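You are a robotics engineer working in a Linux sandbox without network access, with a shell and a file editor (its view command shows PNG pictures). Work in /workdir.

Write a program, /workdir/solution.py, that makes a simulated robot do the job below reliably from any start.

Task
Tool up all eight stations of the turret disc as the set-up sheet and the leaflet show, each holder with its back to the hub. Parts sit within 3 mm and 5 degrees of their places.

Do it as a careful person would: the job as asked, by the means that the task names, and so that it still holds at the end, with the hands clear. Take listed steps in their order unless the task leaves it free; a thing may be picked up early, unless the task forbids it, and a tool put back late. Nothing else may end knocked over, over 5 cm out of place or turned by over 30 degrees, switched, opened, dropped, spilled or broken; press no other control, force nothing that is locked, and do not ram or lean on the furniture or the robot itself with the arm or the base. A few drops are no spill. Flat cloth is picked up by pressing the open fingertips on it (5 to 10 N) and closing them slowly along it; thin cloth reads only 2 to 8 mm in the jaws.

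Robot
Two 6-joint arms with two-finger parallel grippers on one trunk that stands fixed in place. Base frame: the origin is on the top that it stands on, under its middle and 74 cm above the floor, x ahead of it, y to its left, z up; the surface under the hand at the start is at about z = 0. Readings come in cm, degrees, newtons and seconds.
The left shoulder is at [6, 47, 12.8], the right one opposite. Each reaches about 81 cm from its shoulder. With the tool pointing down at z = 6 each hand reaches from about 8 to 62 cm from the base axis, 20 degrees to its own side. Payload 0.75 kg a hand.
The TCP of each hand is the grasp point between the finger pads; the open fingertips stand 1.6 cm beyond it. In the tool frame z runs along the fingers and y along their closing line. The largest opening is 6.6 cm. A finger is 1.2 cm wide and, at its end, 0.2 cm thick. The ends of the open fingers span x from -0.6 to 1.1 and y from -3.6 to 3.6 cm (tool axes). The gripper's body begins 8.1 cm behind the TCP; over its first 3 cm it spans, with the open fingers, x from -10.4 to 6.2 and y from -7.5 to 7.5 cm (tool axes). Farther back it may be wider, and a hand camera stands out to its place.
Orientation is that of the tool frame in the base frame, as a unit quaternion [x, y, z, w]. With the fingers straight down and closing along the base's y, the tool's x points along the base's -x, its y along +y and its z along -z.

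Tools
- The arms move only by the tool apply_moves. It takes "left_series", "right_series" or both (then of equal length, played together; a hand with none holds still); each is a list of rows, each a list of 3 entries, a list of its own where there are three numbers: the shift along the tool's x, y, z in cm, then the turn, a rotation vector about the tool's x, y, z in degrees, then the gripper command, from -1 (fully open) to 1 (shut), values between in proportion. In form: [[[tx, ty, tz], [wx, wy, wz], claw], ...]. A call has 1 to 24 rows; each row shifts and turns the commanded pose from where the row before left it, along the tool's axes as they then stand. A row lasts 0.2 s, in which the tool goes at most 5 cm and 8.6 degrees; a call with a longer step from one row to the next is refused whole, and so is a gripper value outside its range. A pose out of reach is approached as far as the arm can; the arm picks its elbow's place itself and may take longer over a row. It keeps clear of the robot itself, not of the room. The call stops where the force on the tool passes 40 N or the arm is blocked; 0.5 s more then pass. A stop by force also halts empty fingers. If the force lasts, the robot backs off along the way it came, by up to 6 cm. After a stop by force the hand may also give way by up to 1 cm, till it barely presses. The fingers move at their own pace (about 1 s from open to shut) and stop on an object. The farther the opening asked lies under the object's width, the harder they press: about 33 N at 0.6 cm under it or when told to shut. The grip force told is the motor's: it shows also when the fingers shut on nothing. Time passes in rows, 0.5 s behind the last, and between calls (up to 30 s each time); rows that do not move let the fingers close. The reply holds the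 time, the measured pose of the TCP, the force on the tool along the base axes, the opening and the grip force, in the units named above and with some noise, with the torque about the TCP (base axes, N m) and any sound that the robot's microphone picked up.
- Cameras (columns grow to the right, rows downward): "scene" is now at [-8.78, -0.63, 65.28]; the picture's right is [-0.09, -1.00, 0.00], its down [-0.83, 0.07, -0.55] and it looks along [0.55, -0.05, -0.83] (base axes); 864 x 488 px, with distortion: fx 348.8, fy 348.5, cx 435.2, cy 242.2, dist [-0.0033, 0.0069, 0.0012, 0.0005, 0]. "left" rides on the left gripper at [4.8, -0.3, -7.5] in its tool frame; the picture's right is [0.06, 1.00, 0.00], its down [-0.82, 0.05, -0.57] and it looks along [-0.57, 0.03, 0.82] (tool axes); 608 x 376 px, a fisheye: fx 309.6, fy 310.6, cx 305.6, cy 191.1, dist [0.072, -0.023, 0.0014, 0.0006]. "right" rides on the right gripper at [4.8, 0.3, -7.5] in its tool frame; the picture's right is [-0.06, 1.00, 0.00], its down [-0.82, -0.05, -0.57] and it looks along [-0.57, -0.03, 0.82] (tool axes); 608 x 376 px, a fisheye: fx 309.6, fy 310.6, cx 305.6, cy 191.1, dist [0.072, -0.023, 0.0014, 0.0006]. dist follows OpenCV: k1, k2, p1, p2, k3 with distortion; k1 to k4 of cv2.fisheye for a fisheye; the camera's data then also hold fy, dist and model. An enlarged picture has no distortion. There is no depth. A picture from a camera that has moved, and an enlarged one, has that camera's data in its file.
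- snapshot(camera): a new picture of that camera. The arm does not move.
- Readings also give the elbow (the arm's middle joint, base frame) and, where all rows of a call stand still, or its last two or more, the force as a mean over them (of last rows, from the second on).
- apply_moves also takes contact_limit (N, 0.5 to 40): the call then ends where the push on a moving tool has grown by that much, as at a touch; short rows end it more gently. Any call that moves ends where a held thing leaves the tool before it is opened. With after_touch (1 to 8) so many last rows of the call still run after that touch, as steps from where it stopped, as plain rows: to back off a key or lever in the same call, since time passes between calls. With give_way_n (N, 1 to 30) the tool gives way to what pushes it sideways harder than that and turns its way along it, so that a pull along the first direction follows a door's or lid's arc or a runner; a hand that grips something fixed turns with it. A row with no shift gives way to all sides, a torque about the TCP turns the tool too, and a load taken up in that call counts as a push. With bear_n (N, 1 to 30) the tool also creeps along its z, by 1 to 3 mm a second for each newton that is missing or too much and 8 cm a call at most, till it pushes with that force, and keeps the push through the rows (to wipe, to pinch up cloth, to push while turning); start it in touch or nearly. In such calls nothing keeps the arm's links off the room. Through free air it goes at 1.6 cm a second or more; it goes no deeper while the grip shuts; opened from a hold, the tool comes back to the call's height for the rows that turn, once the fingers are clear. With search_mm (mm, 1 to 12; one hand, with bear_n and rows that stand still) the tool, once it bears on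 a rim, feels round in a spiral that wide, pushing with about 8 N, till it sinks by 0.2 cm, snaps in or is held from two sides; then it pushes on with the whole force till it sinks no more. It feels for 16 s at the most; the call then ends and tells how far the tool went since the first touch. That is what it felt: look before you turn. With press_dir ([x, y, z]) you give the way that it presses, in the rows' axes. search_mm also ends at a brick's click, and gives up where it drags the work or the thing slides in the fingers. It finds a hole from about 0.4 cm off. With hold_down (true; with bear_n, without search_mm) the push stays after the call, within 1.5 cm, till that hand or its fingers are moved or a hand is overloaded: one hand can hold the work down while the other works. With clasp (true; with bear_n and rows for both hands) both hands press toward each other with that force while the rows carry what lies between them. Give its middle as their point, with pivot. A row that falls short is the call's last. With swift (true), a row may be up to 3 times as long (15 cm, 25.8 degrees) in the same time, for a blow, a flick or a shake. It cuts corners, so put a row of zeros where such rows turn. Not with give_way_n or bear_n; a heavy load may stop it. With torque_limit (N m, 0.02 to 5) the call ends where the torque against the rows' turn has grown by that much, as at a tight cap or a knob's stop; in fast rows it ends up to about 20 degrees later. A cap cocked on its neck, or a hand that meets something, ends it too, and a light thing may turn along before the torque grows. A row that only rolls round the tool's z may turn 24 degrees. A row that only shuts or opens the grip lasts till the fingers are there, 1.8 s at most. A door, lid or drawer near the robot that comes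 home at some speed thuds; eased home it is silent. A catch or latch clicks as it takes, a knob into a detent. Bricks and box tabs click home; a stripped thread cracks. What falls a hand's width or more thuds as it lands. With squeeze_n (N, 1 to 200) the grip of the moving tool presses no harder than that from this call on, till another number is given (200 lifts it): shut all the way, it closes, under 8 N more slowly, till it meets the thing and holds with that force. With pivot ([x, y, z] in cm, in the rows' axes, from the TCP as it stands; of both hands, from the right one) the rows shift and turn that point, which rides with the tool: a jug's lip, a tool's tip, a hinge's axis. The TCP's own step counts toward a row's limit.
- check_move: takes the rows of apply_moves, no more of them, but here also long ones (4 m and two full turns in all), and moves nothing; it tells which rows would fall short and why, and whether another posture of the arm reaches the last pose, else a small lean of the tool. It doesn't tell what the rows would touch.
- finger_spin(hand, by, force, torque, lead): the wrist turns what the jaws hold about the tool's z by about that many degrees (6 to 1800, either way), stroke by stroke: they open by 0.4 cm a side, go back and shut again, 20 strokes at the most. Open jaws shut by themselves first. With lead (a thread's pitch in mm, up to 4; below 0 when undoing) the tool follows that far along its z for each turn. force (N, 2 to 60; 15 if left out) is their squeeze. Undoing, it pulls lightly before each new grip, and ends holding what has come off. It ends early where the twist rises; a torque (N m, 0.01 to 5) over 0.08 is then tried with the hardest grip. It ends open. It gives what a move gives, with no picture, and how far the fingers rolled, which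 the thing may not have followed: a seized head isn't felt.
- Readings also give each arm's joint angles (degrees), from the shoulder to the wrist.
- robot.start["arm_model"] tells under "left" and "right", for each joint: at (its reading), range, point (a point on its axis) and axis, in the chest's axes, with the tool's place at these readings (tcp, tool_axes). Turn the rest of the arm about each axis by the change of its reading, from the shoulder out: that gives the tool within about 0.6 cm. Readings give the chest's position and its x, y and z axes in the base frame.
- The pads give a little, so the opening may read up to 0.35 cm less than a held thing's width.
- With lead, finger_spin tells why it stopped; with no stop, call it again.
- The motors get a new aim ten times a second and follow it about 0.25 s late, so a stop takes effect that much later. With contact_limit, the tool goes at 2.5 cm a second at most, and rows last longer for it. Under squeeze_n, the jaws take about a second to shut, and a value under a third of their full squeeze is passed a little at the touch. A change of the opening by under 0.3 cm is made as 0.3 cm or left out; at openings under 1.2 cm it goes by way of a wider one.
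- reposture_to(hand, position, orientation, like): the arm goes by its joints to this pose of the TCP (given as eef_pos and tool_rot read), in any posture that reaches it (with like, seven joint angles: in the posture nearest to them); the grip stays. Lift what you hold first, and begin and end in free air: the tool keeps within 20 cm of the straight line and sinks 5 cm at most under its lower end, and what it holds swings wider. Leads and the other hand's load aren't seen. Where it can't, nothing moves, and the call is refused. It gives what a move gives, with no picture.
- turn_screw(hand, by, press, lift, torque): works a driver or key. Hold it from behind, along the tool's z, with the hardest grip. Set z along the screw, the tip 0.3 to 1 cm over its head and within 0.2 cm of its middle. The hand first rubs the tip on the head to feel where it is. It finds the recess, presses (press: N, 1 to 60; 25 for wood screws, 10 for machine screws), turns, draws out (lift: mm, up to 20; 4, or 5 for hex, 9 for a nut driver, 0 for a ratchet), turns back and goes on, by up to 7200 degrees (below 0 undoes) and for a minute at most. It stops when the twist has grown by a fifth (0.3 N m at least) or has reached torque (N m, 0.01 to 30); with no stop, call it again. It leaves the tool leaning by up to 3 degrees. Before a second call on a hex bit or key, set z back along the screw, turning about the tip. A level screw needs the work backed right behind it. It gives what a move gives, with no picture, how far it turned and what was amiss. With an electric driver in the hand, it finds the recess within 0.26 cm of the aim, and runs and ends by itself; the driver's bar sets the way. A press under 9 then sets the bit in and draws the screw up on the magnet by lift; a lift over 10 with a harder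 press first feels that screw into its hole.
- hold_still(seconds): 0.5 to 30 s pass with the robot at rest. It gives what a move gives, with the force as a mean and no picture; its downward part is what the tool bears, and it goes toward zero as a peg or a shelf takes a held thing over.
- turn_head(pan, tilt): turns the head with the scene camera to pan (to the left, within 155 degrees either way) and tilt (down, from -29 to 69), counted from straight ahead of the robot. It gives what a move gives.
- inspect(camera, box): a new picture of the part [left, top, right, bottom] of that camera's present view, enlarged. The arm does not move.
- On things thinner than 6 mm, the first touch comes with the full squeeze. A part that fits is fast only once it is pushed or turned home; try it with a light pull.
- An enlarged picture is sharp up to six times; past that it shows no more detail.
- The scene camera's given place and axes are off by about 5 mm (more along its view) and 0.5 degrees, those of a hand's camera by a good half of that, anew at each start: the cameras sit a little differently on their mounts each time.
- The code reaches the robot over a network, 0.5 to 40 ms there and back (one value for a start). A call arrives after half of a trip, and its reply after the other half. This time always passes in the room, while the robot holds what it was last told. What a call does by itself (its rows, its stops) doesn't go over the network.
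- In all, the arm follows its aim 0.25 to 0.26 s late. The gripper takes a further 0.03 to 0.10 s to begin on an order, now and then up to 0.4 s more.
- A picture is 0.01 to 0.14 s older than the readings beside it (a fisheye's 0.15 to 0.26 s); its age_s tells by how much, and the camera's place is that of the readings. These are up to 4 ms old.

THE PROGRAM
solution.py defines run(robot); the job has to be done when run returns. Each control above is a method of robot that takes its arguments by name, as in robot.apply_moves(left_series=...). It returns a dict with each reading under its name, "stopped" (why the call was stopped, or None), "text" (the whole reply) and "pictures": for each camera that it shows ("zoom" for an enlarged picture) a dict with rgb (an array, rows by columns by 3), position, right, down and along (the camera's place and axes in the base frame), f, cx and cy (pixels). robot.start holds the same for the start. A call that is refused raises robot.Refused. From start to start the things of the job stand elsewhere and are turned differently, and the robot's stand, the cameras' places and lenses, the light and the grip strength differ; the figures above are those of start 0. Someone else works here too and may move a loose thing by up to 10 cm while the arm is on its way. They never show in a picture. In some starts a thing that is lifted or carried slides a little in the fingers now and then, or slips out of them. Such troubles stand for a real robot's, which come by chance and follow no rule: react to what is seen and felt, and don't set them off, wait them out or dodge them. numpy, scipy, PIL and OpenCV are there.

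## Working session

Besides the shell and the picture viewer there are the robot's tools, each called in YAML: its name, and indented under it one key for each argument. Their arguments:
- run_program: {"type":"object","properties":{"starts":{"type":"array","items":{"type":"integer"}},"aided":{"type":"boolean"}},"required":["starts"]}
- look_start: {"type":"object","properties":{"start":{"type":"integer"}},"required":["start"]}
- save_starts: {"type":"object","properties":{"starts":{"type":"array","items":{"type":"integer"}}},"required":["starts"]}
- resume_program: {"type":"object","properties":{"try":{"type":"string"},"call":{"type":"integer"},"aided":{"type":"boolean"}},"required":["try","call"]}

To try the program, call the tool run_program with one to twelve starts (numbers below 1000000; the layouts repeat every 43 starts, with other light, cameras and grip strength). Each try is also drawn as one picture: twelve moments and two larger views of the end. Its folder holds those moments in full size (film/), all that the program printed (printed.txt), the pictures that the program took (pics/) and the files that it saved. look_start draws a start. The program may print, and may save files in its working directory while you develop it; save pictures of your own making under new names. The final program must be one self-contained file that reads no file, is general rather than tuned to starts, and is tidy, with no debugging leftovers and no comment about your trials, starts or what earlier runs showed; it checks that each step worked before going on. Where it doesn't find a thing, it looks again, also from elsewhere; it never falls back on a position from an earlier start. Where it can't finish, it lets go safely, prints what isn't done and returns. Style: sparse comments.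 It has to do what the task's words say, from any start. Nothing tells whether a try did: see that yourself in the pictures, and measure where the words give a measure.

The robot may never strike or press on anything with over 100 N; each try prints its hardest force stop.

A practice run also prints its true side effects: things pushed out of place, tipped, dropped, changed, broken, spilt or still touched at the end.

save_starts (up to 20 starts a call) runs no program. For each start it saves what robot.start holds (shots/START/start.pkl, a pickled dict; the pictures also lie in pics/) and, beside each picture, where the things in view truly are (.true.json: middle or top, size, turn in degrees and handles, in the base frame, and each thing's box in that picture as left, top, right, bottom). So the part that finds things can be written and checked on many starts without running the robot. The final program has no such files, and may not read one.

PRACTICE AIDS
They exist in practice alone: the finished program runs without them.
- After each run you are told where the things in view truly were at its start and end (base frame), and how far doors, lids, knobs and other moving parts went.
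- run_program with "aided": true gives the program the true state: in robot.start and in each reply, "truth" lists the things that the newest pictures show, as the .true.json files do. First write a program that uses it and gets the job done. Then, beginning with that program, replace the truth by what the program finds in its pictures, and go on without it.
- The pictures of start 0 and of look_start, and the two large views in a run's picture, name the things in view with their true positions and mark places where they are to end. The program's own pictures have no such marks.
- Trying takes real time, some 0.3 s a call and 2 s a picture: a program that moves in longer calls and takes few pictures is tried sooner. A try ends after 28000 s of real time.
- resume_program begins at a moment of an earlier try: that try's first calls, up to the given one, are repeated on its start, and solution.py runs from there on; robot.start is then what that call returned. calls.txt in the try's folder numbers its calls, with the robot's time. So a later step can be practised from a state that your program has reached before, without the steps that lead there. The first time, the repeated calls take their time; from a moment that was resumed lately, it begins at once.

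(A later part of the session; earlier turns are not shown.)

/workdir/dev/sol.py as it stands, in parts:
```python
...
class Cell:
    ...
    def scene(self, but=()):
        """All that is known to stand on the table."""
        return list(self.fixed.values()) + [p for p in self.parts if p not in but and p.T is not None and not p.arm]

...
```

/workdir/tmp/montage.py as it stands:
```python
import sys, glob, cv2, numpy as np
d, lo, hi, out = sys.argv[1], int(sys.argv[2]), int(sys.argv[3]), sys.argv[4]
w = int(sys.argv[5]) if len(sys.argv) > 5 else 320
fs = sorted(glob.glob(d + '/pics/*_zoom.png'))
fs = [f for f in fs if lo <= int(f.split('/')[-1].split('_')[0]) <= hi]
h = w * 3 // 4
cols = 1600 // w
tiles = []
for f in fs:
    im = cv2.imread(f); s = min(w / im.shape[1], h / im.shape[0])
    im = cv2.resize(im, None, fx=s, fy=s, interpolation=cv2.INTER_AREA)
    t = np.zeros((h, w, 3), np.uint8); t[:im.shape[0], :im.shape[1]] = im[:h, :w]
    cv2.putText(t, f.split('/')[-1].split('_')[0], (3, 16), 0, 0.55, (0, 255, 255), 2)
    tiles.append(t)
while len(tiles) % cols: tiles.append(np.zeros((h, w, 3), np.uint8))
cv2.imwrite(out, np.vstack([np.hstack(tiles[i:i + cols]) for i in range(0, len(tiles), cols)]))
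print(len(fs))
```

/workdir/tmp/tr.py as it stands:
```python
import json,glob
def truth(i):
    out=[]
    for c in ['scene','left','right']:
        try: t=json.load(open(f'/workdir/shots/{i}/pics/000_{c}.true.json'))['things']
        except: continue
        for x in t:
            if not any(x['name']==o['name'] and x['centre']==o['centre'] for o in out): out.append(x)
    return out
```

run_program:
  starts: [303,305,311,315,317,320,321,322,323,324,325,326]
  aided: true

```text
start 303: the program ran to its end; ended at 1790 s after 1240 calls; force stops 0; side effects: none; picture: runs/042_start303/film.png
truly, at the start (base frame, cm): black turning holder middle [6.1, 11.0, 1.8], turned -122.0 degrees; black turning holder middle [30.0, 28.0, 3.6], turned -90.0 degrees; black turning holder middle [30.1, 53.5, 1.3], turned 142.0 degrees; silver boring holder middle [4.1, 19.1, 3.3], turned 32.0 degrees; silver boring holder middle [30.0, 39.1, 3.9], turned -90.0 degrees; silver boring holder middle [37.0, 39.1, 3.9], turned -90.0 degrees; red station stopper middle [19.6, -14.0, 1.5], turned 83.0 degrees; red station stopper middle [40.2, -10.1, 2.4], turned 55.0 degrees; brass sleeve middle [14.5, 1.1, 1.9], turned -122.0 degrees; brass sleeve middle [43.9, -26.4, 1.9], turned -174.0 degrees; gold spot drill middle [25.5, -29.0, 4.3], turned -90.0 degrees; long reamer middle [32.5, -29.0, 6.2], turned -90.0 degrees; thick black drill middle [32.5, -35.0, 5.7], turned -90.0 degrees; set-up sheet middle [58.3, -16.8, 13.3], turned -90.0 degrees; masking tape middle [63.0, -51.0, 1.3], turned -90.0 degrees; leaflet middle [55.1, 38.5, 13.3], turned -87.0 degrees
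truly, at the end (base frame, cm): black turning holder middle [40.1, -3.1, 7.0], turned -45.0 degrees; black turning holder middle [40.0, 13.0, 7.0], turned 45.0 degrees; black turning holder middle [20.6, 5.0, 7.0], turned 180.0 degrees; silver boring holder middle [25.1, 11.9, 7.3], turned 135.0 degrees; silver boring holder middle [41.8, 5.0, 7.3], turned 0.0 degrees; silver boring holder middle [25.1, -1.9, 7.3], turned -135.0 degrees; red station stopper middle [32.0, 14.4, 6.4], turned 147.0 degrees; red station stopper middle [32.0, -4.4, 6.4], turned -116.0 degrees; brass sleeve middle [25.2, 11.9, 9.9], turned -107.0 degrees; brass sleeve middle [25.1, -1.9, 9.9], turned -119.0 degrees; gold spot drill middle [25.1, -1.9, 11.5], turned -75.0 degrees; long reamer middle [25.2, 11.9, 13.4], turned 30.0 degrees; thick black drill middle [41.7, 5.0, 12.9], turned 165.0 degrees; leaflet middle [55.1, 38.5, 13.3], turned -87.0 degrees
Setback: let go on purpose.
Setback: let go on purpose.
Setback: let go on purpose.
Setback: let go on purpose.
Setback: let go on purpose.
Setback: let go on purpose.
Setback: let go on purpose.
Setback: no hand can take the red stopper where it lies.
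Setback: the red stopper had to be laid down.
All eight stations are tooled up.

start 305: the program ran to its end; ended at 2777 s after 2251 calls; force stops 0; side effects: none; picture: runs/042_start305/film.png
truly, at the start (base frame, cm): black turning holder middle [15.3, 31.6, 1.3], turned 53.0 degrees; black turning holder middle [30.0, 23.0, 3.6], turned -90.0 degrees; black turning holder middle [37.0, 23.0, 3.6], turned -90.0 degrees; silver boring holder middle [29.2, 42.9, 3.3], turned 87.0 degrees; silver boring holder middle [30.0, 34.1, 3.9], turned -90.0 degrees; silver boring holder middle [37.0, 34.1, 3.9], turned -90.0 degrees; red station stopper middle [17.8, -22.9, 2.4], turned 81.0 degrees; red station stopper middle [44.0, -33.8, 2.4], turned -51.0 degrees; brass sleeve middle [17.7, -13.7, 1.9], turned -14.0 degrees; brass sleeve middle [33.0, -17.6, 1.9], turned -26.0 degrees; gold spot drill middle [25.5, -34.0, 4.3], turned -90.0 degrees; long reamer middle [32.5, -34.0, 6.2], turned -90.0 degrees; thick black drill middle [32.5, -40.0, 5.7], turned -90.0 degrees; leaflet middle [58.4, 22.7, 13.3], turned -84.0 degrees; set-up sheet middle [60.2, -25.1, 13.3], turned -96.0 degrees
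truly, at the end (base frame, cm): black turning holder middle [40.1, -8.1, 7.0], turned -45.0 degrees; black turning holder middle [40.1, 8.0, 7.0], turned 44.0 degrees; black turning holder middle [20.6, 0.0, 7.0], turned 180.0 degrees; silver boring holder middle [25.1, -6.9, 7.3], turned -135.0 degrees; silver boring holder middle [41.8, 0.0, 7.3], turned 0.0 degrees; silver boring holder middle [25.1, 7.0, 7.3], turned 136.0 degrees; red station stopper middle [32.0, 9.4, 6.4], turned 151.0 degrees; red station stopper middle [32.0, -9.4, 6.4], turned 146.0 degrees; brass sleeve middle [23.5, -8.3, 12.5], turned -76.0 degrees; brass sleeve middle [25.2, 6.9, 9.9], turned -115.0 degrees; gold spot drill middle [25.5, -34.0, 4.3], turned -90.0 degrees; long reamer middle [32.5, -34.0, 6.2], turned -90.0 degrees; thick black drill middle [32.5, -40.0, 5.7], turned -90.0 degrees
Setback: let go on purpose.
Setback: let go on purpose.
Setback: let go on purpose.
Setback: let go on purpose.
Setback: let go on purpose.
Setback: let go on purpose.
Setback: let go on purpose.
Setback: no brass sleeve was found.
Setback: no brass sleeve was found.
Setback: no brass sleeve was found.
Setback: no brass sleeve was found.
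Setback: no brass sleeve was found.
Setback: no brass sleeve was found.
Setback: no brass sleeve was found.
Setback: no brass sleeve was found.
Setback: no brass sleeve was found.
Setback: no brass sleeve was found.
Setback: no brass sleeve was found.
Setback: no brass sleeve was found.
Not done: the brass sleeve of station 2.
Not done: the gold drill of station 2.
Not done: the reamer of station 8.
Not done: the black drill of station 5.
The job is not finished.

start 311: the program ran to its end; ended at 1832 s after 1225 calls; force stops 0; side effects: none; picture: runs/042_start311/film.png
truly, at the start (base frame, cm): black turning holder middle [19.4, 28.8, 1.8], turned -140.0 degrees; black turning holder middle [35.0, 23.0, 3.6], turned -90.0 degrees; black turning holder middle [51.7, 29.0, 1.8], turned 104.0 degrees; silver boring holder middle [17.8, 36.4, 2.2], turned 48.0 degrees; silver boring holder middle [35.0, 34.1, 3.9], turned -90.0 degrees; silver boring holder middle [50.7, 13.9, 3.3], turned 68.0 degrees; red station stopper middle [21.0, -15.2, 2.4], turned 61.0 degrees; red station stopper middle [19.6, -9.2, 2.4], turned -153.0 degrees; brass sleeve middle [18.3, 6.5, 1.9], turned 100.0 degrees; brass sleeve middle [23.2, -37.5, 1.9], turned -78.0 degrees; gold spot drill middle [30.5, -34.0, 4.3], turned -90.0 degrees; long reamer middle [37.5, -34.0, 6.2], turned -90.0 degrees; thick black drill middle [37.5, -40.0, 5.7], turned -90.0 degrees; set-up sheet middle [64.4, -22.8, 13.3], turned -91.0 degrees; leaflet middle [66.6, 23.4, 13.3], turned -90.0 degrees
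truly, at the end (base frame, cm): black turning holder middle [45.0, 8.0, 7.0], turned 45.0 degrees; black turning holder middle [45.1, -8.0, 7.0], turned -45.0 degrees; black turning holder middle [25.6, 0.0, 7.0], turned 180.0 degrees; silver boring holder middle [30.1, -6.9, 7.3], turned -135.0 degrees; silver boring holder middle [30.1, 7.0, 7.3], turned 135.0 degrees; silver boring holder middle [46.8, 0.0, 7.3], turned 0.0 degrees; red station stopper middle [37.0, -9.4, 6.4], turned 2.0 degrees; red station stopper middle [37.0, 9.4, 6.4], turned -146.0 degrees; brass sleeve middle [30.2, 6.9, 9.9], turned 60.0 degrees; brass sleeve middle [30.2, -6.8, 9.9], turned 43.0 degrees; gold spot drill middle [30.2, -6.8, 11.5], turned -75.0 degrees; long reamer middle [30.2, 7.0, 13.4], turned 0.0 degrees; thick black drill middle [46.7, 0.1, 12.9], turned -165.0 degrees
Setback: let go on purpose.
Setback: let go on purpose.
Setback: let go on purpose.
Setback: let go on purpose.
Setback: let go on purpose.
Setback: let go on purpose.
Setback: let go on purpose.
All eight stations are tooled up.

start 315: the program ran to its end; ended at 2029 s after 1404 calls; force stops 0; side effects: none; picture: runs/042_start315/film.png
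truly, at the start (base frame, cm): black turning holder middle [12.6, 25.8, 1.8], turned -68.0 degrees; black turning holder middle [30.0, 18.0, 3.6], turned -90.0 degrees; black turning holder middle [46.9, 21.6, 1.3], turned -6.0 degrees; silver boring holder middle [9.4, 32.5, 3.3], turned -118.0 degrees; silver boring holder middle [30.0, 29.1, 3.9], turned -90.0 degrees; silver boring holder middle [45.5, 9.0, 3.3], turned 166.0 degrees; red station stopper middle [9.9, -21.9, 1.5], turned 69.0 degrees; red station stopper middle [13.5, -11.3, 2.4], turned -107.0 degrees; brass sleeve middle [9.3, -24.3, 1.9], turned -77.0 degrees; brass sleeve middle [40.2, -20.6, 1.9], turned -82.0 degrees; gold spot drill middle [25.5, -39.0, 4.3], turned -90.0 degrees; long reamer middle [32.5, -39.0, 6.2], turned -90.0 degrees; thick black drill middle [32.5, -45.0, 5.7], turned -90.0 degrees; set-up sheet middle [56.9, -29.3, 13.3], turned -86.0 degrees; leaflet middle [61.8, 18.3, 13.3], turned -89.0 degrees
truly, at the end (base frame, cm): black turning holder middle [40.1, 3.0, 7.0], turned 45.0 degrees; black turning holder middle [20.6, -5.0, 7.0], turned -180.0 degrees; black turning holder middle [40.0, -13.1, 7.0], turned -45.0 degrees; silver boring holder middle [41.8, -5.0, 7.3], turned 0.0 degrees; silver boring holder middle [25.1, 2.0, 7.3], turned 135.0 degrees; silver boring holder middle [25.1, -11.9, 7.3], turned -135.0 degrees; red station stopper middle [32.0, -14.4, 6.4], turned -12.0 degrees; red station stopper middle [32.0, 4.4, 6.4], turned -153.0 degrees; brass sleeve middle [25.2, 1.9, 9.9], turned 159.0 degrees; brass sleeve middle [25.2, -11.8, 9.9], turned -12.0 degrees; gold spot drill middle [25.1, -11.8, 11.5], turned -106.0 degrees; long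 reamer middle [25.1, 1.9, 13.4], turned 30.0 degrees; thick black drill middle [41.7, -5.0, 12.9], turned -136.0 degrees; set-up sheet middle [56.9, -29.3, 13.3], turned -86.0 degrees
Setback: let go on purpose.
Setback: the silver holder is not where it was.
Setback: let go on purpose.
Setback: let go on purpose.
Setback: let go on purpose.
Setback: let go on purpose.
Setback: the red stopper had to be laid down.
Setback: let go on purpose.
All eight stations are tooled up.

start 317: the program ran to its end; ended at 2051 s after 1486 calls; force stops 1, the hardest at 48 N; side effects: none; picture: runs/042_start317/film.png
truly, at the start (base frame, cm): black turning holder middle [21.8, 22.0, 3.4], turned 14.0 degrees; black turning holder middle [27.7, 58.3, 1.8], turned -165.0 degrees; black turning holder middle [42.3, 25.3, 1.8], turned -143.0 degrees; silver boring holder middle [3.4, 28.0, 3.3], turned -108.0 degrees; silver boring holder middle [30.0, 44.1, 3.9], turned -90.0 degrees; silver boring holder middle [46.8, 36.6, 3.3], turned 55.0 degrees; red station stopper middle [40.4, -35.7, 2.4], turned 154.0 degrees; red station stopper middle [39.6, -23.9, 2.4], turned -96.0 degrees; brass sleeve middle [13.0, -7.7, 1.9], turned -176.0 degrees; brass sleeve middle [40.8, -12.3, 1.9], turned 9.0 degrees; gold spot drill middle [25.5, -24.0, 4.3], turned -90.0 degrees; long reamer middle [32.5, -24.0, 6.2], turned -90.0 degrees; thick black drill middle [32.5, -30.0, 5.7], turned -90.0 degrees; set-up sheet middle [58.9, -12.3, 13.3], turned -87.0 degrees; leaflet middle [62.1, 33.0, 13.3], turned -90.0 degrees
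truly, at the end (base frame, cm): black turning holder middle [40.1, 2.0, 7.0], turned -45.0 degrees; black turning holder middle [40.0, 18.0, 7.0], turned 45.0 degrees; black turning holder middle [20.6, 10.0, 7.0], turned -180.0 degrees; silver boring holder middle [41.8, 10.0, 7.3], turned 0.0 degrees; silver boring holder middle [25.0, 16.9, 7.3], turned 135.0 degrees; silver boring holder middle [25.0, 3.0, 7.3], turned -135.0 degrees; red station stopper middle [32.0, 19.4, 6.4], turned 178.0 degrees; red station stopper middle [32.0, 0.6, 6.4], turned 53.0 degrees; brass sleeve middle [25.1, 16.9, 9.9], turned -3.0 degrees; brass sleeve middle [25.1, 3.1, 9.9], turned -90.0 degrees; gold spot drill middle [25.1, 3.1, 11.5], turned 45.0 degrees; long reamer middle [25.1, 16.9, 13.4], turned 14.0 degrees; thick black drill middle [41.7, 10.0, 12.9], turned -75.0 degrees; leaflet middle [62.1, 33.0, 13.3], turned -90.0 degrees
Setback: the left arm stopped: stopped in row 1 (left hand): the force on the tool passed its limit at 48 N (the readings are from after the stop); the commanded pose is now the measured one.
Setback: the black holder is not where it was.
Setback: let go on purpose.
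Setback: let go on purpose.
Setback: let go on purpose.
Setback: let go on purpose.
Setback: the silver holder is not where it was.
Setback: let go on purpose.
Setback: let go on purpose.
Setback: let go on purpose.
All eight stations are tooled up.

start 320: the program ran to its end; ended at 2269 s after 1815 calls; force stops 0; side effects: none; picture: runs/042_start320/film.png
truly, at the start (base frame, cm): black turning holder middle [13.1, 13.8, 1.8], turned 77.0 degrees; black turning holder middle [30.0, 33.0, 3.6], turned -90.0 degrees; black turning holder middle [47.1, 41.6, 3.8], turned -150.0 degrees; silver boring holder middle [5.7, 33.1, 3.3], turned 1.0 degrees; silver boring holder middle [30.0, 44.1, 3.9], turned -90.0 degrees; silver boring holder middle [44.3, 34.5, 3.3], turned 158.0 degrees; red station stopper middle [17.2, -13.8, 2.4], turned 120.0 degrees; red station stopper middle [21.0, -29.7, 2.4], turned -131.0 degrees; brass sleeve middle [8.1, -0.2, 1.9], turned 148.0 degrees; brass sleeve middle [42.9, -22.7, 1.9], turned 67.0 degrees; gold spot drill middle [25.5, -24.0, 4.3], turned -90.0 degrees; long reamer middle [32.5, -24.0, 6.2], turned -90.0 degrees; thick black drill middle [32.5, -30.0, 5.7], turned -90.0 degrees; set-up sheet middle [62.0, -14.0, 13.3], turned -90.0 degrees
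truly, at the end (base frame, cm): black turning holder middle [20.6, 10.0, 7.0], turned -180.0 degrees; black turning holder middle [40.0, 2.0, 7.0], turned -45.0 degrees; black turning holder middle [40.0, 18.0, 7.0], turned 45.0 degrees; silver boring holder middle [25.1, 16.9, 7.3], turned 135.0 degrees; silver boring holder middle [41.8, 10.0, 7.3], turned 0.0 degrees; silver boring holder middle [25.1, 3.1, 7.3], turned -134.0 degrees; red station stopper middle [32.0, 0.6, 6.4], turned -166.0 degrees; red station stopper middle [32.0, 19.4, 6.4], turned -25.0 degrees; brass sleeve middle [25.1, 16.9, 9.9], turned 90.0 degrees; brass sleeve middle [25.2, 3.1, 9.9], turned -89.0 degrees; gold spot drill middle [26.4, -23.2, 7.5], turned -90.0 degrees; long reamer middle [32.5, -24.0, 6.2], turned -90.0 degrees; thick black drill middle [32.5, -30.0, 5.7], turned -90.0 degrees; leaflet middle [61.0, 33.1, 13.3], turned -86.0 degrees
Setback: let go on purpose.
Setback: let go on purpose.
Setback: let go on purpose.
Setback: let go on purpose.
Setback: let go on purpose.
Setback: let go on purpose.
Setback: no hand can take the gold drill where it lies.
Setback: no gold drill was found.
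Setback: no hand can take the gold drill where it lies.
Setback: no hand can take the gold drill where it lies.
Setback: no hand can take the gold drill where it lies.
Setback: no hand can take the gold drill where it lies.
Setback: no hand can take the gold drill where it lies.
Setback: no gold drill was found.
Setback: no hand can take the gold drill where it lies.
Setback: no hand can take the gold drill where it lies.
Setback: no hand can take the gold drill where it lies.
Not done: the gold drill of station 2.
Not done: the reamer of station 8.
Not done: the black drill of station 5.
The job is not finished.

start 321: the program ran to its end; ended at 2373 s after 1950 calls; force stops 0; side effects: none; picture: runs/042_start321/film.png
truly, at the start (base frame, cm): black turning holder middle [19.2, 36.3, 1.8], turned -141.0 degrees; black turning holder middle [35.0, 33.0, 3.6], turned -90.0 degrees; black turning holder middle [49.6, 52.7, 1.8], turned 120.0 degrees; silver boring holder middle [28.0, 44.1, 3.9], turned -90.0 degrees; silver boring holder middle [35.0, 44.1, 3.9], turned -90.0 degrees; silver boring holder middle [49.9, 34.7, 3.3], turned -11.0 degrees; red station stopper middle [27.3, -4.1, 2.4], turned 19.0 degrees; red station stopper middle [22.5, -13.3, 2.4], turned 170.0 degrees; brass sleeve middle [21.4, -7.0, 1.9], turned 53.0 degrees; brass sleeve middle [16.1, -23.8, 1.9], turned 117.0 degrees; gold spot drill middle [30.5, -24.0, 4.3], turned -90.0 degrees; long reamer middle [37.5, -24.0, 6.2], turned -90.0 degrees; thick black drill middle [37.5, -30.0, 5.7], turned -90.0 degrees; set-up sheet middle [60.9, -14.5, 13.3], turned -92.0 degrees; leaflet middle [64.9, 34.0, 13.3], turned -93.0 degrees
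truly, at the end (base frame, cm): black turning holder middle [45.0, 2.0, 7.0], turned -45.0 degrees; black turning holder middle [25.6, 10.0, 7.0], turned -180.0 degrees; black turning holder middle [45.0, 18.0, 7.0], turned 45.0 degrees; silver boring holder middle [30.1, 16.9, 7.3], turned 134.0 degrees; silver boring holder middle [30.0, 3.1, 7.3], turned -135.0 degrees; silver boring holder middle [46.8, 10.0, 7.3], turned 0.0 degrees; red station stopper middle [37.0, 19.4, 6.4], turned -138.0 degrees; red station stopper middle [37.0, 0.6, 6.4], turned -18.0 degrees; brass sleeve middle [30.1, 16.8, 9.9], turned -69.0 degrees; brass sleeve middle [30.1, 3.1, 9.9], turned 14.0 degrees; gold spot drill middle [38.1, -8.2, 0.6], turned -87.0 degrees; long reamer middle [37.5, -24.0, 6.2], turned -90.0 degrees; thick black drill middle [37.5, -30.0, 5.7], turned -90.0 degrees
Setback: let go on purpose.
Setback: let go on purpose.
Setback: let go on purpose.
Setback: let go on purpose.
Setback: no hand can take the gold drill where it lies.
Setback: no gold drill was found.
Setback: no gold drill was found.
Setback: no hand can take the gold drill where it lies.
Setback: no gold drill was found.
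Setback: no gold drill was found.
Setback: no hand can take the gold drill where it lies.
Setback: no hand can take the gold drill where it lies.
Setback: no hand can take the gold drill where it lies.
Setback: no gold drill was found.
Setback: no hand can take the gold drill where it lies.
Not done: the gold drill of station 2.
Not done: the reamer of station 8.
Not done: the black drill of station 5.
The job is not finished.

start 322: the program ran to its end; ended at 3586 s after 2379 calls; force stops 0; side effects: none; picture: runs/042_start322/film.png
truly, at the start (base frame, cm): black turning holder middle [24.3, 22.6, 1.8], turned 77.0 degrees; black turning holder middle [35.0, 33.0, 3.6], turned -90.0 degrees; black turning holder middle [42.0, 33.0, 3.6], turned -90.0 degrees; silver boring holder middle [12.1, 31.1, 3.3], turned -89.0 degrees; silver boring holder middle [35.0, 44.1, 3.9], turned -90.0 degrees; silver boring holder middle [51.5, 31.9, 3.3], turned -110.0 degrees; red station stopper middle [49.9, -7.7, 2.4], turned -148.0 degrees; red station stopper middle [19.6, -24.2, 2.4], turned 11.0 degrees; brass sleeve middle [49.3, 0.3, 1.9], turned 107.0 degrees; brass sleeve middle [33.7, -38.7, 1.9], turned -17.0 degrees; gold spot drill middle [30.5, -24.0, 4.3], turned -90.0 degrees; long reamer middle [37.5, -24.0, 6.2], turned -90.0 degrees; thick black drill middle [37.5, -30.0, 5.7], turned -90.0 degrees; set-up sheet middle [65.5, -14.0, 13.3], turned -90.0 degrees; leaflet middle [66.0, 36.3, 13.3], turned -88.0 degrees
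truly, at the end (base frame, cm): black turning holder middle [45.1, 18.1, 7.0], turned 45.0 degrees; black turning holder middle [25.6, 10.0, 7.0], turned 180.0 degrees; black turning holder middle [45.0, 1.9, 7.0], turned -45.0 degrees; silver boring holder middle [30.1, 3.1, 7.3], turned -135.0 degrees; silver boring holder middle [46.8, 10.0, 7.3], turned 0.0 degrees; silver boring holder middle [30.1, 16.9, 7.3], turned 135.0 degrees; red station stopper middle [37.0, 0.6, 6.4], turned -102.0 degrees; red station stopper middle [37.0, 19.4, 6.4], turned -118.0 degrees; brass sleeve middle [55.1, 7.2, 1.2], turned 149.0 degrees; brass sleeve middle [30.1, 3.2, 9.9], turned -113.0 degrees; gold spot drill middle [30.5, -24.0, 4.3], turned -90.0 degrees; long reamer middle [37.5, -24.0, 6.2], turned -90.0 degrees; thick black drill middle [37.5, -30.0, 5.7], turned -90.0 degrees
Setback: let go on purpose.
Setback: let go on purpose.
Setback: let go on purpose.
Setback: the black holder is not where it was.
Setback: the black holder is not where it was.
Setback: the black holder is not where it was.
Setback: the black holder is not where it was.
Setback: the black holder is not where it was.
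Setback: the black holder is not where it was.
Setback: the black holder is not where it was.
Setback: the black holder is not where it was.
Setback: the black holder is not where it was.
Setback: the left arm stopped: stopped in row 6 (left hand): the held thing left the tool; the commanded pose is now the measured one.
Setback: the left arm stopped: stopped in row 12 (left hand): the held thing left the tool; the commanded pose is now the measured one.
Setback: let go on purpose.
Setback: the brass sleeve is not where it was.
Setback: let go on purpose.
Setback: no hand can take the brass sleeve where it lies.
Setback: no hand can take the brass sleeve where it lies.
Setback: no hand can take the brass sleeve where it lies.
Setback: no hand can take the brass sleeve where it lies.
Setback: no hand can take the brass sleeve where it lies.
Setback: no hand can take the brass sleeve where it lies.
Setback: no hand can take the brass sleeve where it lies.
Setback: no hand can take the brass sleeve where it lies.
Setback: no hand can take the brass sleeve where it lies.
Setback: no hand can take the brass sleeve where it lies.
Setback: no hand can take the brass sleeve where it lies.
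Not done: the brass sleeve of station 8.
Not done: the gold drill of station 2.
Not done: the reamer of station 8.
Not done: the black drill of station 5.
The job is not finished.

start 323: the program ran to its end; ended at 1913 s after 1355 calls; force stops 0; side effects: none; picture: runs/042_start323/film.png
truly, at the start (base frame, cm): black turning holder middle [5.8, 22.9, 1.8], turned -42.0 degrees; black turning holder middle [35.0, 23.0, 3.6], turned -90.0 degrees; black turning holder middle [52.6, 17.6, 1.8], turned -31.0 degrees; silver boring holder middle [18.0, 31.6, 3.3], turned -58.0 degrees; silver boring holder middle [35.0, 34.1, 3.9], turned -90.0 degrees; silver boring holder middle [51.5, 27.9, 3.3], turned -144.0 degrees; red station stopper middle [42.0, -29.5, 2.4], turned 0.0 degrees; red station stopper middle [23.4, -24.0, 2.4], turned -99.0 degrees; brass sleeve middle [46.8, -38.8, 1.9], turned 100.0 degrees; brass sleeve middle [42.4, -14.7, 1.9], turned 137.0 degrees; gold spot drill middle [30.5, -34.0, 4.3], turned -90.0 degrees; long reamer middle [37.5, -34.0, 6.2], turned -90.0 degrees; thick black drill middle [37.5, -40.0, 5.7], turned -90.0 degrees; set-up sheet middle [64.1, -23.5, 13.3], turned -94.0 degrees
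truly, at the end (base frame, cm): black turning holder middle [45.1, -8.0, 7.0], turned -44.0 degrees; black turning holder middle [45.1, 8.1, 7.0], turned 45.0 degrees; black turning holder middle [25.6, 0.0, 7.0], turned 179.0 degrees; silver boring holder middle [30.0, -6.9, 7.3], turned -135.0 degrees; silver boring holder middle [30.1, 6.9, 7.3], turned 135.0 degrees; silver boring holder middle [46.8, 0.0, 7.3], turned 1.0 degrees; red station stopper middle [37.0, 9.4, 6.4], turned 148.0 degrees; red station stopper middle [37.0, -9.4, 6.4], turned -179.0 degrees; brass sleeve middle [30.1, -6.9, 9.9], turned 8.0 degrees; brass sleeve middle [30.2, 6.9, 9.9], turned 104.0 degrees; gold spot drill middle [30.1, -6.9, 11.5], turned -30.0 degrees; long reamer middle [30.1, 6.9, 13.4], turned 89.0 degrees; thick black drill middle [46.7, 0.0, 12.9], turned -90.0 degrees
Setback: let go on purpose.
Setback: let go on purpose.
Setback: let go on purpose.
Setback: let go on purpose.
Setback: let go on purpose.
Setback: let go on purpose.
Setback: let go on purpose.
Setback: the red stopper is not where it was.
All eight stations are tooled up.

start 324: the program ran to its end; ended at 2306 s after 1707 calls; force stops 0; side effects: none; picture: runs/042_start324/film.png
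truly, at the start (base frame, cm): black turning holder middle [23.0, 28.0, 3.6], turned -90.0 degrees; black turning holder middle [30.0, 28.0, 3.6], turned -90.0 degrees; black turning holder middle [35.8, 25.6, 3.7], turned 92.0 degrees; silver boring holder middle [8.7, 26.4, 3.3], turned -57.0 degrees; silver boring holder middle [30.0, 39.1, 3.9], turned -90.0 degrees; silver boring holder middle [44.9, 25.6, 3.3], turned -63.0 degrees; red station stopper middle [16.8, 8.3, 2.4], turned -102.0 degrees; red station stopper middle [40.2, -14.6, 2.4], turned -61.0 degrees; brass sleeve middle [40.1, -21.2, 1.9], turned -27.0 degrees; brass sleeve middle [18.3, -11.9, 1.9], turned -3.0 degrees; gold spot drill middle [25.5, -29.0, 4.3], turned -90.0 degrees; long reamer middle [32.5, -29.0, 6.2], turned -90.0 degrees; thick black drill middle [32.5, -35.0, 5.7], turned -90.0 degrees; set-up sheet middle [59.1, -19.0, 13.3], turned -100.0 degrees; leaflet middle [62.1, 28.2, 13.3], turned -91.0 degrees
truly, at the end (base frame, cm): black turning holder middle [20.6, 5.0, 7.0], turned 180.0 degrees; black turning holder middle [40.0, -3.0, 7.0], turned -45.0 degrees; black turning holder middle [40.0, 13.1, 7.0], turned 45.0 degrees; silver boring holder middle [25.1, 12.0, 7.3], turned 135.0 degrees; silver boring holder middle [41.8, 5.0, 7.3], turned 0.0 degrees; silver boring holder middle [25.1, -1.9, 7.3], turned -135.0 degrees; red station stopper middle [32.0, 14.4, 6.4], turned 99.0 degrees; red station stopper middle [32.0, -4.4, 6.4], turned -91.0 degrees; brass sleeve middle [25.2, -1.8, 9.9], turned -73.0 degrees; brass sleeve middle [25.1, 11.9, 9.9], turned -78.0 degrees; gold spot drill middle [30.1, -25.1, 4.2], turned 48.0 degrees; long reamer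 middle [32.5, -29.0, 6.2], turned -90.0 degrees; thick black drill middle [32.5, -35.0, 5.7], turned -90.0 degrees
Setback: let go on purpose.
Setback: let go on purpose.
Setback: let go on purpose.
Setback: let go on purpose.
Setback: let go on purpose.
Setback: no hand can take the gold drill where it lies.
Setback: no hand can take the gold drill where it lies.
Setback: no hand can take the gold drill where it lies.
Setback: no hand can take the gold drill where it lies.
Setback: no hand can take the gold drill where it lies.
Setback: let go on purpose.
Setback: no gold drill was found.
Setback: no gold drill was found.
Setback: let go on purpose.
Setback: no hand can take the gold drill where it lies.
Setback: no hand can take the gold drill where it lies.
Not done: the gold drill of station 2.
Not done: the reamer of station 8.
Not done: the black drill of station 5.
The job is not finished.

start 325: the program ran to its end; ended at 1869 s after 1322 calls; force stops 0; side effects: none; picture: runs/042_start325/film.png
truly, at the start (base frame, cm): black turning holder middle [19.5, 39.4, 1.8], turned -34.0 degrees; black turning holder middle [35.0, 23.0, 3.6], turned -90.0 degrees; black turning holder middle [47.2, 18.3, 1.3], turned -133.0 degrees; silver boring holder middle [28.0, 34.1, 3.9], turned -90.0 degrees; silver boring holder middle [35.0, 34.1, 3.9], turned -90.0 degrees; silver boring holder middle [50.7, 30.1, 3.3], turned -178.0 degrees; red station stopper middle [20.2, -28.2, 2.4], turned -28.0 degrees; red station stopper middle [21.2, 0.0, 2.4], turned -87.0 degrees; brass sleeve middle [26.1, -29.9, 1.9], turned -5.0 degrees; brass sleeve middle [48.3, -20.4, 1.9], turned -166.0 degrees; gold spot drill middle [30.5, -34.0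, 4.3], turned -90.0 degrees; long reamer middle [37.5, -34.0, 6.2], turned -90.0 degrees; thick black drill middle [37.5, -40.0, 5.7], turned -90.0 degrees; set-up sheet middle [64.0, -24.3, 13.3], turned -83.0 degrees; masking tape middle [68.0, -56.0, 1.3], turned -90.0 degrees; leaflet middle [65.5, 26.8, 13.3], turned -89.0 degrees
truly, at the end (base frame, cm): black turning holder middle [45.0, 8.0, 7.0], turned 45.0 degrees; black turning holder middle [25.6, 0.0, 7.0], turned -180.0 degrees; black turning holder middle [45.1, -8.1, 7.0], turned -45.0 degrees; silver boring holder middle [46.8, 0.0, 7.3], turned 0.0 degrees; silver boring holder middle [30.1, -7.0, 7.3], turned -135.0 degrees; silver boring holder middle [30.1, 7.0, 7.3], turned 135.0 degrees; red station stopper middle [37.0, -9.4, 6.4], turned -134.0 degrees; red station stopper middle [37.0, 9.4, 6.4], turned -165.0 degrees; brass sleeve middle [30.2, 6.9, 9.9], turned -30.0 degrees; brass sleeve middle [30.2, -6.9, 9.9], turned -61.0 degrees; gold spot drill middle [30.2, -6.9, 11.5], turned 89.0 degrees; long reamer middle [30.2, 7.0, 13.4], turned 89.0 degrees; thick black drill middle [46.7, -0.1, 12.9], turned 149.0 degrees
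Setback: let go on purpose.
Setback: let go on purpose.
Setback: let go on purpose.
Setback: the left arm stopped: stopped in row 6 (left hand): the held thing left the tool; the commanded pose is now the measured one.
Setback: let go on purpose.
Setback: let go on purpose.
Setback: let go on purpose.
Setback: let go on purpose.
All eight stations are tooled up.

start 326: the program ran to its end; ended at 2351 s after 1700 calls; force stops 0; side effects: none; picture: runs/042_start326/film.png
truly, at the start (base frame, cm): black turning holder middle [28.0, 33.0, 3.6], turned -90.0 degrees; black turning holder middle [35.0, 33.0, 3.6], turned -90.0 degrees; black turning holder middle [48.0, 28.2, 1.4], turned -134.0 degrees; silver boring holder middle [11.6, 22.7, 3.3], turned -135.0 degrees; silver boring holder middle [35.0, 44.1, 3.9], turned -90.0 degrees; silver boring holder middle [42.8, 53.1, 3.3], turned 179.0 degrees; red station stopper middle [36.0, -35.0, 2.4], turned -110.0 degrees; red station stopper middle [18.1, -8.2, 2.4], turned 130.0 degrees; brass sleeve middle [45.5, -6.8, 1.9], turned 165.0 degrees; brass sleeve middle [26.5, -5.3, 1.9], turned 77.0 degrees; gold spot drill middle [30.5, -24.0, 4.3], turned -90.0 degrees; long reamer middle [37.5, -24.0, 6.2], turned -90.0 degrees; thick black drill middle [37.5, -30.0, 5.7], turned -90.0 degrees; set-up sheet middle [66.9, -12.1, 13.3], turned -92.0 degrees; leaflet middle [67.2, 34.8, 13.3], turned -88.0 degrees
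truly, at the end (base frame, cm): black turning holder middle [25.6, 10.0, 7.0], turned -180.0 degrees; black turning holder middle [45.1, 2.0, 7.0], turned -44.0 degrees; black turning holder middle [45.1, 18.1, 7.0], turned 45.0 degrees; silver boring holder middle [30.1, 3.1, 7.3], turned -135.0 degrees; silver boring holder middle [30.1, 16.9, 7.3], turned 135.0 degrees; silver boring holder middle [46.8, 10.0, 7.3], turned 0.0 degrees; red station stopper middle [37.0, 0.6, 6.4], turned 162.0 degrees; red station stopper middle [37.0, 19.4, 6.4], turned 18.0 degrees; brass sleeve middle [30.1, 3.1, 9.9], turned 166.0 degrees; brass sleeve middle [31.3, -2.1, 1.2], turned -158.0 degrees; gold spot drill middle [30.5, -24.0, 4.3], turned -90.0 degrees; long reamer middle [37.5, -24.0, 6.2], turned -90.0 degrees; thick black drill middle [37.5, -30.0, 5.7], turned -90.0 degrees
Setback: the left arm stopped: stopped in row 5 (left hand): the held thing left the tool; the commanded pose is now the measured one.
Setback: the silver holder is not where it was.
Setback: the silver holder is not where it was.
Setback: let go on purpose.
Setback: let go on purpose.
Setback: let go on purpose.
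Setback: let go on purpose.
Setback: no hand can take the brass sleeve where it lies.
Setback: no hand can take the brass sleeve where it lies.
Setback: no hand can take the brass sleeve where it lies.
Setback: no hand can take the brass sleeve where it lies.
Setback: no hand can take the brass sleeve where it lies.
Setback: no brass sleeve was found.
Setback: no brass sleeve was found.
Setback: no brass sleeve was found.
Setback: no brass sleeve was found.
Setback: no hand can take the brass sleeve where it lies.
Setback: no hand can take the brass sleeve where it lies.
Not done: the brass sleeve of station 8.
Not done: the gold drill of station 2.
Not done: the reamer of station 8.
Not done: the black drill of station 5.
The job is not finished.
```

```bash
cd /workdir; for r in 320 321 324; do echo "=== $r"; tmp/lg 042_start$r 'INJECT gold\|found gold\|studied gold\|PLAN gold' 150 | head -11; done; echo; echo 322; tmp/lg 042_start322 'INJECT\|found BLK\|found black h\|studied black h\|see loose.*true black' 150 | sed -n '8,22p'; echo 317;  tmp/lg 042_start317 'PLAN\|see \|glide\|grip\|slide\|STOP\|TROUBLE' 150 | grep -B9 -m1 STOP
```

```text
=== 320
[169 c121 p34] found gold drill 6 at [25.8 -24. 4.3], ln 0, yaw -0
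[1419 c1064 p204] PLAN gold drill 2 at [25.8 -24. 4.3], ln 0, yaw -0 cost 0.9 right w1.2 lean15 c0.3
[1441 c1083 p206] PLAN gold drill 2 at [25.9 -24. 8.9], ln 1, yaw -46 cost 0.6 right
[1443 c1085 p206] INJECT gold drill [31. -15.7 17.4]
[1455 c1102 p210] found gold drill 3 at [32.7 -24. 4.3], ln 0, yaw -0
[1455 c1102 p210] PLAN gold drill 2 at [32.7 -24. 4.3], ln 0, yaw -0 NONE
[1633 c1262 p254] found gold drill 4 at [32.7 -24. 4.3], ln 0, yaw -0
[1633 c1262 p254] PLAN gold drill 2 at [32.7 -24. 4.3], ln 0, yaw -0 NONE
[1732 c1358 p281] found gold drill 3 at [32.7 -24. 4.3], ln 0, yaw -0
[1732 c1358 p281] PLAN gold drill 2 at [32.7 -24. 4.3], ln 0, yaw -0 NONE
[1827 c1438 p303] found gold drill 3 at [32.8 -24. 4.3], ln 0, yaw 0
=== 321
[163 c120 p34] found gold drill 6 at [30.3 -23.6 4.4], ln 0, yaw -0
[1327 c1045 p208] PLAN gold drill 2 at [30.3 -23.6 4.4], ln 0, yaw -0 cost 0.9 right w1.2 lean15 c0.3
[1350 c1064 p210] PLAN gold drill 2 at [30.2 -23.8 8.9], ln 1, yaw -30 cost 0.4 right
[1353 c1066 p210] INJECT gold drill [30.6 1. 17.8]
[1391 c1101 p218] found gold drill 12 at [37.8 -7.5 0.7], ln 95, yaw 180
[1405 c1111 p221] studied gold drill 3 17 at [37.8 -7.8 0.4], ln 90, yaw 5 true gold [38.1, -8.2, 0.6] y-87.0 t90
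[1405 c1111 p221] PLAN gold drill 2 at [37.8 -7.8 0.4], ln 90, yaw 5 NONE
[1703 c1354 p287] found gold drill 3 at [37.2 -23.8 4.3], ln 0, yaw -0
[1703 c1354 p287] PLAN gold drill 2 at [37.2 -23.8 4.3], ln 0, yaw -0 NONE
[1986 c1612 p358] found gold drill 4 at [37.2 -23.7 4.3], ln 0, yaw 0
[1986 c1612 p358] PLAN gold drill 2 at [37.2 -23.7 4.3], ln 0, yaw 0 NONE
=== 324
[174 c123 p34] found gold drill 9 at [25.8 -29. 4.3], ln 1, yaw -0
[1319 c925 p179] PLAN gold drill 2 at [25.8 -29. 4.3], ln 1, yaw -0 cost 0.9 right w1.2 lean14 c0.2
[1343 c945 p181] PLAN gold drill 2 at [25.8 -28.7 8.8], ln 1, yaw -23 cost 0.4 right
[1346 c947 p181] INJECT gold drill [30.6 -14.2 18.4]
[1368 c976 p189] found gold drill 19 at [40.4 -29.3 0.5], ln 90, yaw 128
[1380 c986 p192] studied gold drill 3 17 at [40.3 -29.3 0.1], ln 87, yaw -138 true gold [40.1, -29.5, 0.6] y-131.0 t90
[1380 c986 p192] PLAN gold drill 2 at [40.3 -29.3 0.1], ln 87, yaw -138 NONE
[1491 c1066 p214] found gold drill 3 at [32.8 -28.9 4.3], ln 0, yaw 0
[1491 c1066 p214] PLAN gold drill 2 at [32.8 -28.9 4.3], ln 0, yaw 0 NONE
[1516 c1087 p220] found gold drill 16 at [40.3 -29.3 0.6], ln 90, yaw -42
[1528 c1097 p223] studied gold drill 3 21 at [40.3 -29.3 0.3], ln 90, yaw -41 true gold [40.1, -29.5, 0.6] y-131.0 t90

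322
[298 c182 p46] see loose 0.78 142 32.2 d[-0.01 0.03 -0.14][0.4 -0.2 -4.4] true black [34.8, 33.1, 3.6] y-95.0 t0
[316 c199 p47] INJECT BLK [35.4 28.1 12.8]
[333 c222 p53] found BLK 42 at [34.9 33.5 3.6], ln 0, yaw -101
[373 c232 p56] studied BLK 3 43 at [34.9 33.4 3.8], ln 1, yaw -101 true black [34.6, 33.0, 3.6] y-101.0 t0
[408 c236 p57] see loose 0.74 139 30.3 d[0.04 -0.05 -0.1][0.6 -0.1 -0.2] true black [34.6, 33.0, 3.6] y-101.0 t0
[472 c279 p64] see loose 0.82 137 34.5 d[0.01 -0.1 -0.15][0.2 0.5 0.1] true black [37.8, 25.4, 2.7] y-79.0 t98
[484 c290 p65] INJECT BLK [36.8 25.8 14.2]
[500 c307 p69] found BLK 28 at [39. 25.3 1.8], ln 90, yaw -106
[530 c317 p72] studied BLK 3 20 at [39.1 25.4 1.8], ln 89, yaw -107 true black [38.8, 24.8, 1.8] y-102.0 t90
[569 c322 p73] see loose 0.63 117 0 d[-0.13 0.02 -0.17][-0.9 -0.6 4.7] true black [38.8, 24.8, 1.8] y-102.0 t90
[662 c403 p95] found BLK 19 at [39.2 26.7 4.2], ln 97, yaw -139
[704 c415 p98] studied BLK 3 19 at [39. 25.2 1.8], ln 90, yaw -108 true black [38.8, 24.8, 1.8] y-102.0 t90
[741 c419 p99] see loose 0.72 127 0 d[0.04 -0.02 -0.05][-1.1 -0.3 5.7] true black [38.8, 24.8, 1.8] y-102.0 t90
[756 c440 p105] found BLK 23 at [39.5 27.1 3.7], ln 93, yaw -151
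[792 c450 p108] studied BLK 3 17 at [39.2 25.3 1.8], ln 90, yaw -108 true black [38.8, 24.8, 1.8] y-102.0 t90
317
[172 c121 p34] PLAN BLK 4 at [21.6 21.5 0.6], ln 14, yaw 13 cost 3.9 left w3.6 lean22 c2.8
[207 c124 p34] STOP left [-77. -16.6 140.7 23.7 40.4 -108.7] time_s: 207.0
```

```bash
cd /workdir && grep -v NOTE runs/042_start317/log.txt | sed 's/  */ /g; s/\[ /[/g; s/ \]/]/g' | awk '/c121 p34\] PLAN/,/p40\]/' | grep "^\[\|left_" | cut -c1-200 | head -24; sed -n '122,128p' runs/042_start317/calls.txt | cut -c1-200; python3 tmp/montage.py runs/042_start317 120 140 tmp/m1.png 400
```

```text
[172 c121 p34] PLAN black holder 4 at [21.6 21.5 0.6], leaning 14, turned 13 cost 3.9 left w3.6 lean22 c2.8
[207 c124 p34] STOP left [-77. -16.6 140.7 23.7 40.4 -108.7] time_s: 207.0
left_eef_pos: [17.32, 20.96, 8.08]
left_tool_rot: [-0.133, 0.97, -0.139, 0.146]
left_wrist_force: [0.5, -0.4, 0.1]
left_mean force: [-9.34, 3.85, 33.68]
left_moment: [0.02, -0.02, 0.04]
left_finger_gap: 3.99
left_grasp_force: 0.1
left_joint angles: [77.2, -16.5, 0.0, 140.6, -23.8, 40.5, 108.9]
left_elbow: [5.41, 49.79, 43.31]
[207 c124 p34] TROUBLE the left arm stopped: stopped in row 1 (left hand): the force on the tool passed its limit at 48 N (the readings are from after the stop); the commanded pose is now the measured
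[209 c126 p34] costs [1, 4, 6] [[11.4, 11.5, 11.4], [10.6, 11.5, 10.6], [3.8, 3.9, 3.8]]
[209 c126 p34] PLAN black holder 4 at [21.6 21.5 0.6], leaning 14, turned 13 cost 3.9 left w3.6 lean22 c2.8
[214 c130 p35] see loose 0.34 137 10.8 d[-0.02 0.58 3.17][173.5 44.2 5.5] true black [21.9, 22.1, 3.4] y15.0 t159
[214 c130 p35] TROUBLE the black holder is not where it was 
[221 c136 p36] survey left 255 [24 66]
[221 c136 p36] sight disc 0.76 301 [-0.05 -0.11 0.23 -0.01 0. -0.]
[223 c139 p37] survey left 132 [21 8 61]
[223 c139 p37] sight disc 0.76 283 [0.01 -0.07 0.11 -0.01 0. 0.]
[225 c142 p38] survey left 71 [0 21 69]
[227 c145 p39] survey left 21 [0 0 90]
[227 c145 p39] match black holder [20.94 22.18] 3 49.3 at [22. 22.6 3.4], leaning 162, turned 4
[227 c145 p39] match black holder [24.44 22.18] 3 49.2 at [22. 22.6 3.4], leaning 162, turned 4
122 202.5 s check_move
123 206.2 s apply_moves
124 207.0 s apply_moves
125 207.9 s apply_moves
126 208.8 s apply_moves
127 212.5 s check_move
128 213.6 s apply_moves
5
```

```bash
cd /workdir && grep "found black h\|match black holder \[2[0-4]" runs/042_start317/log.txt | head -12 | cut -c1-150; python3 - <<'EOF'
import glob,cv2,numpy as np
fs=sorted(glob.glob('/workdir/runs/042_start317/pics/*_zoom.png'),key=lambda f:int(f.split('/')[-1].split('_')[0]))
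s=cv2.imread(sorted(glob.glob('/workdir/runs/042_start317/pics/*scene.png'))[0])
c=cv2.resize(s[170:330,230:390],(400,400),interpolation=cv2.INTER_CUBIC)
cv2.imwrite('/workdir/tmp/m1.png',np.hstack([c]+[cv2.resize(cv2.imread(fs[i]),(400,400)) for i in (34,35)]))
EOF
```

```text
[ 172 c121 p34]     match black holder [20.1  21.49] 3 27.5 at [21.6 21.5  0.6], leaning 14, turned 13
[ 172 c121 p34]     match black holder [23.6  22.19] 3 22.6 at [21.7 20.3  1.8], leaning 90, turned 10
[ 172 c121 p34]     match black holder [21.5  24.99] 3 16.2 at [22.  20.4  1.4], leaning 82, turned 18
[ 172 c121 p34] found black holder 33 at [41.9 25.5  1.5], leaning 90, turned -142
[ 172 c121 p34] found black holder 28 at [27.2 58.6  1.7], leaning 89, turned -165
[ 172 c121 p34] found black holder 28 at [21.6 21.5  0.6], leaning 14, turned 13
[ 227 c145 p39]     match black holder [20.94 22.18] 3 49.3 at [22.  22.6  3.4], leaning 162, turned 4
[ 227 c145 p39]     match black holder [24.44 22.18] 3 49.2 at [22.  22.6  3.4], leaning 162, turned 4
[ 227 c145 p39]     match black holder [20.94 18.68] 3 24.8 at [22.2 20.6  2.5], leaning 105, turned 3
[ 227 c145 p39]     match black holder [22.34 35.48] 3 -9.8 at [22.7 37.8  7.8], leaning 173, turned 65
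[ 227 c145 p39] found black holder 49 at [22.  22.6  3.4], leaning 162, turned 4
[ 255 c155 p42]     match black holder [21.96 22.61] 3 43.0 at [22.  22.5  3.3], leaning 161, turned 4
```

View /workdir/tmp/m1.png

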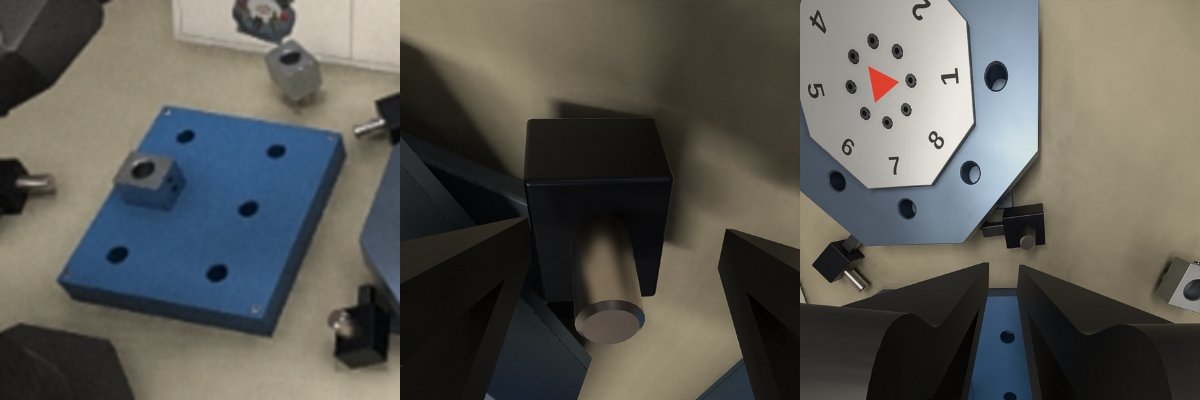

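```bash
cd /workdir && ls dev | tr '\n' ' '; echo; cat dev/data.py | head -40; grep -ln "setup" dev/*.py; grep -n "def load" -A22 dev/dbg.py; nproc
```

```text
__pycache__ armerr.py ba.py basic.py calfit.py data.py dbg.py exp1.py geo_fix.py geo_fix2.py geo_parts.py kin.py replay.py show.py sol.py stands.py t_b.py t_bore.py t_cap.py t_cap2.py t_cap3.py t_cap4.py t_col.py t_col2.py t_d.py t_det.py t_dr.py t_dr2.py t_dr3.py t_dr4.py t_dr5.py t_dr6.py t_e.py t_f.py t_fl.py t_fol.py t_glob.py t_held.py t_k.py t_k2.py t_k3.py t_k4.py t_o.py t_o2.py t_plan.py t_prof.py t_s.py t_sat.py t_sat2.py t_seat.py t_self.py t_st2.py t_stand.py t_way.py t_why.py t_why2.py t_why3.py t_wide.py t_x.py vis.py 
import sys,glob; sys.path.insert(0,'../tmp')
from dbg import load,dbg
from tr import truth

import cv2, numpy as np, sol
from sol import *
describe=dbg.describe
RUNS=[r for r in sorted(glob.glob('../runs/01[34]_start*')) if glob.glob(r+'/setup.pkl')]
def num(r): return int(r.split('start')[1])
def stands(cell,views,sv):
    disc=cell.fixed['disc'].T
    for side,name in ((1,'leaflet'),(-1,'sheet')):
        poses=[flat(disc[0,3]+28,disc[1,3]+26*side,rad(a)) for a in range(-10,11,2)]
        use=[v for v in sv+views if v.arm.side==side]
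        f=search(use,STAND,poses,grid(8,12,0.4),cell.scene(),0.15)
        cell.fixed[name]=Thing(STAND,Fit(use,STAND,f[0][1],[1,1,.1,.005,.005,.05],cell.scene(),reaches=(8,5,3)).T)
def cell_of(run,name='setup'):
    import dbg as D
    cell=D.load('../runs/'+run,name)[0]
    kinds={k.name:k for k,_ in STEPS}
    for p in cell.parts: p.kind=kinds[p.kind.name]; p.shape=p.kind.shape
    return cell
dev/data.py
dev/replay.py
dev/show.py
dev/sol.py
dev/stands.py
dev/t_b.py
dev/t_cap.py
dev/t_cap2.py
dev/t_cap3.py
dev/t_cap4.py
dev/t_col.py
dev/t_col2.py
dev/t_det.py
dev/t_dr.py
dev/t_dr2.py
dev/t_f.py
dev/t_st2.py
dev/t_stand.py
dev/t_why2.py
dev/t_why3.py
75:def load(run,name):
76-    import cv2, sol
77-    class U(pickle.Unpickler):
78-        def persistent_load(self,i): return None
79-    obj=U(open(f'{run}/{name}.pkl','rb')).load(); files=sorted(glob.glob(f"{run}/pics/*zoom.png"),key=lambda f:int(f.split("/")[-1].split("_")[0]))
80-    def fix(o):
81-        if isinstance(o,sol.View):
82-            o.rgb=cv2.imread(files[o.index-1])[:,:,::-1].copy()
83-            o.__dict__.setdefault('grain',1)
84-            for k in [k for k,v in o.__dict__.items() if v is None and k!='truth']: del o.__dict__[k]
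85-        elif isinstance(o,(list,tuple)):
86-            for x in o: fix(x)
87-    fix(obj); return obj
2
```

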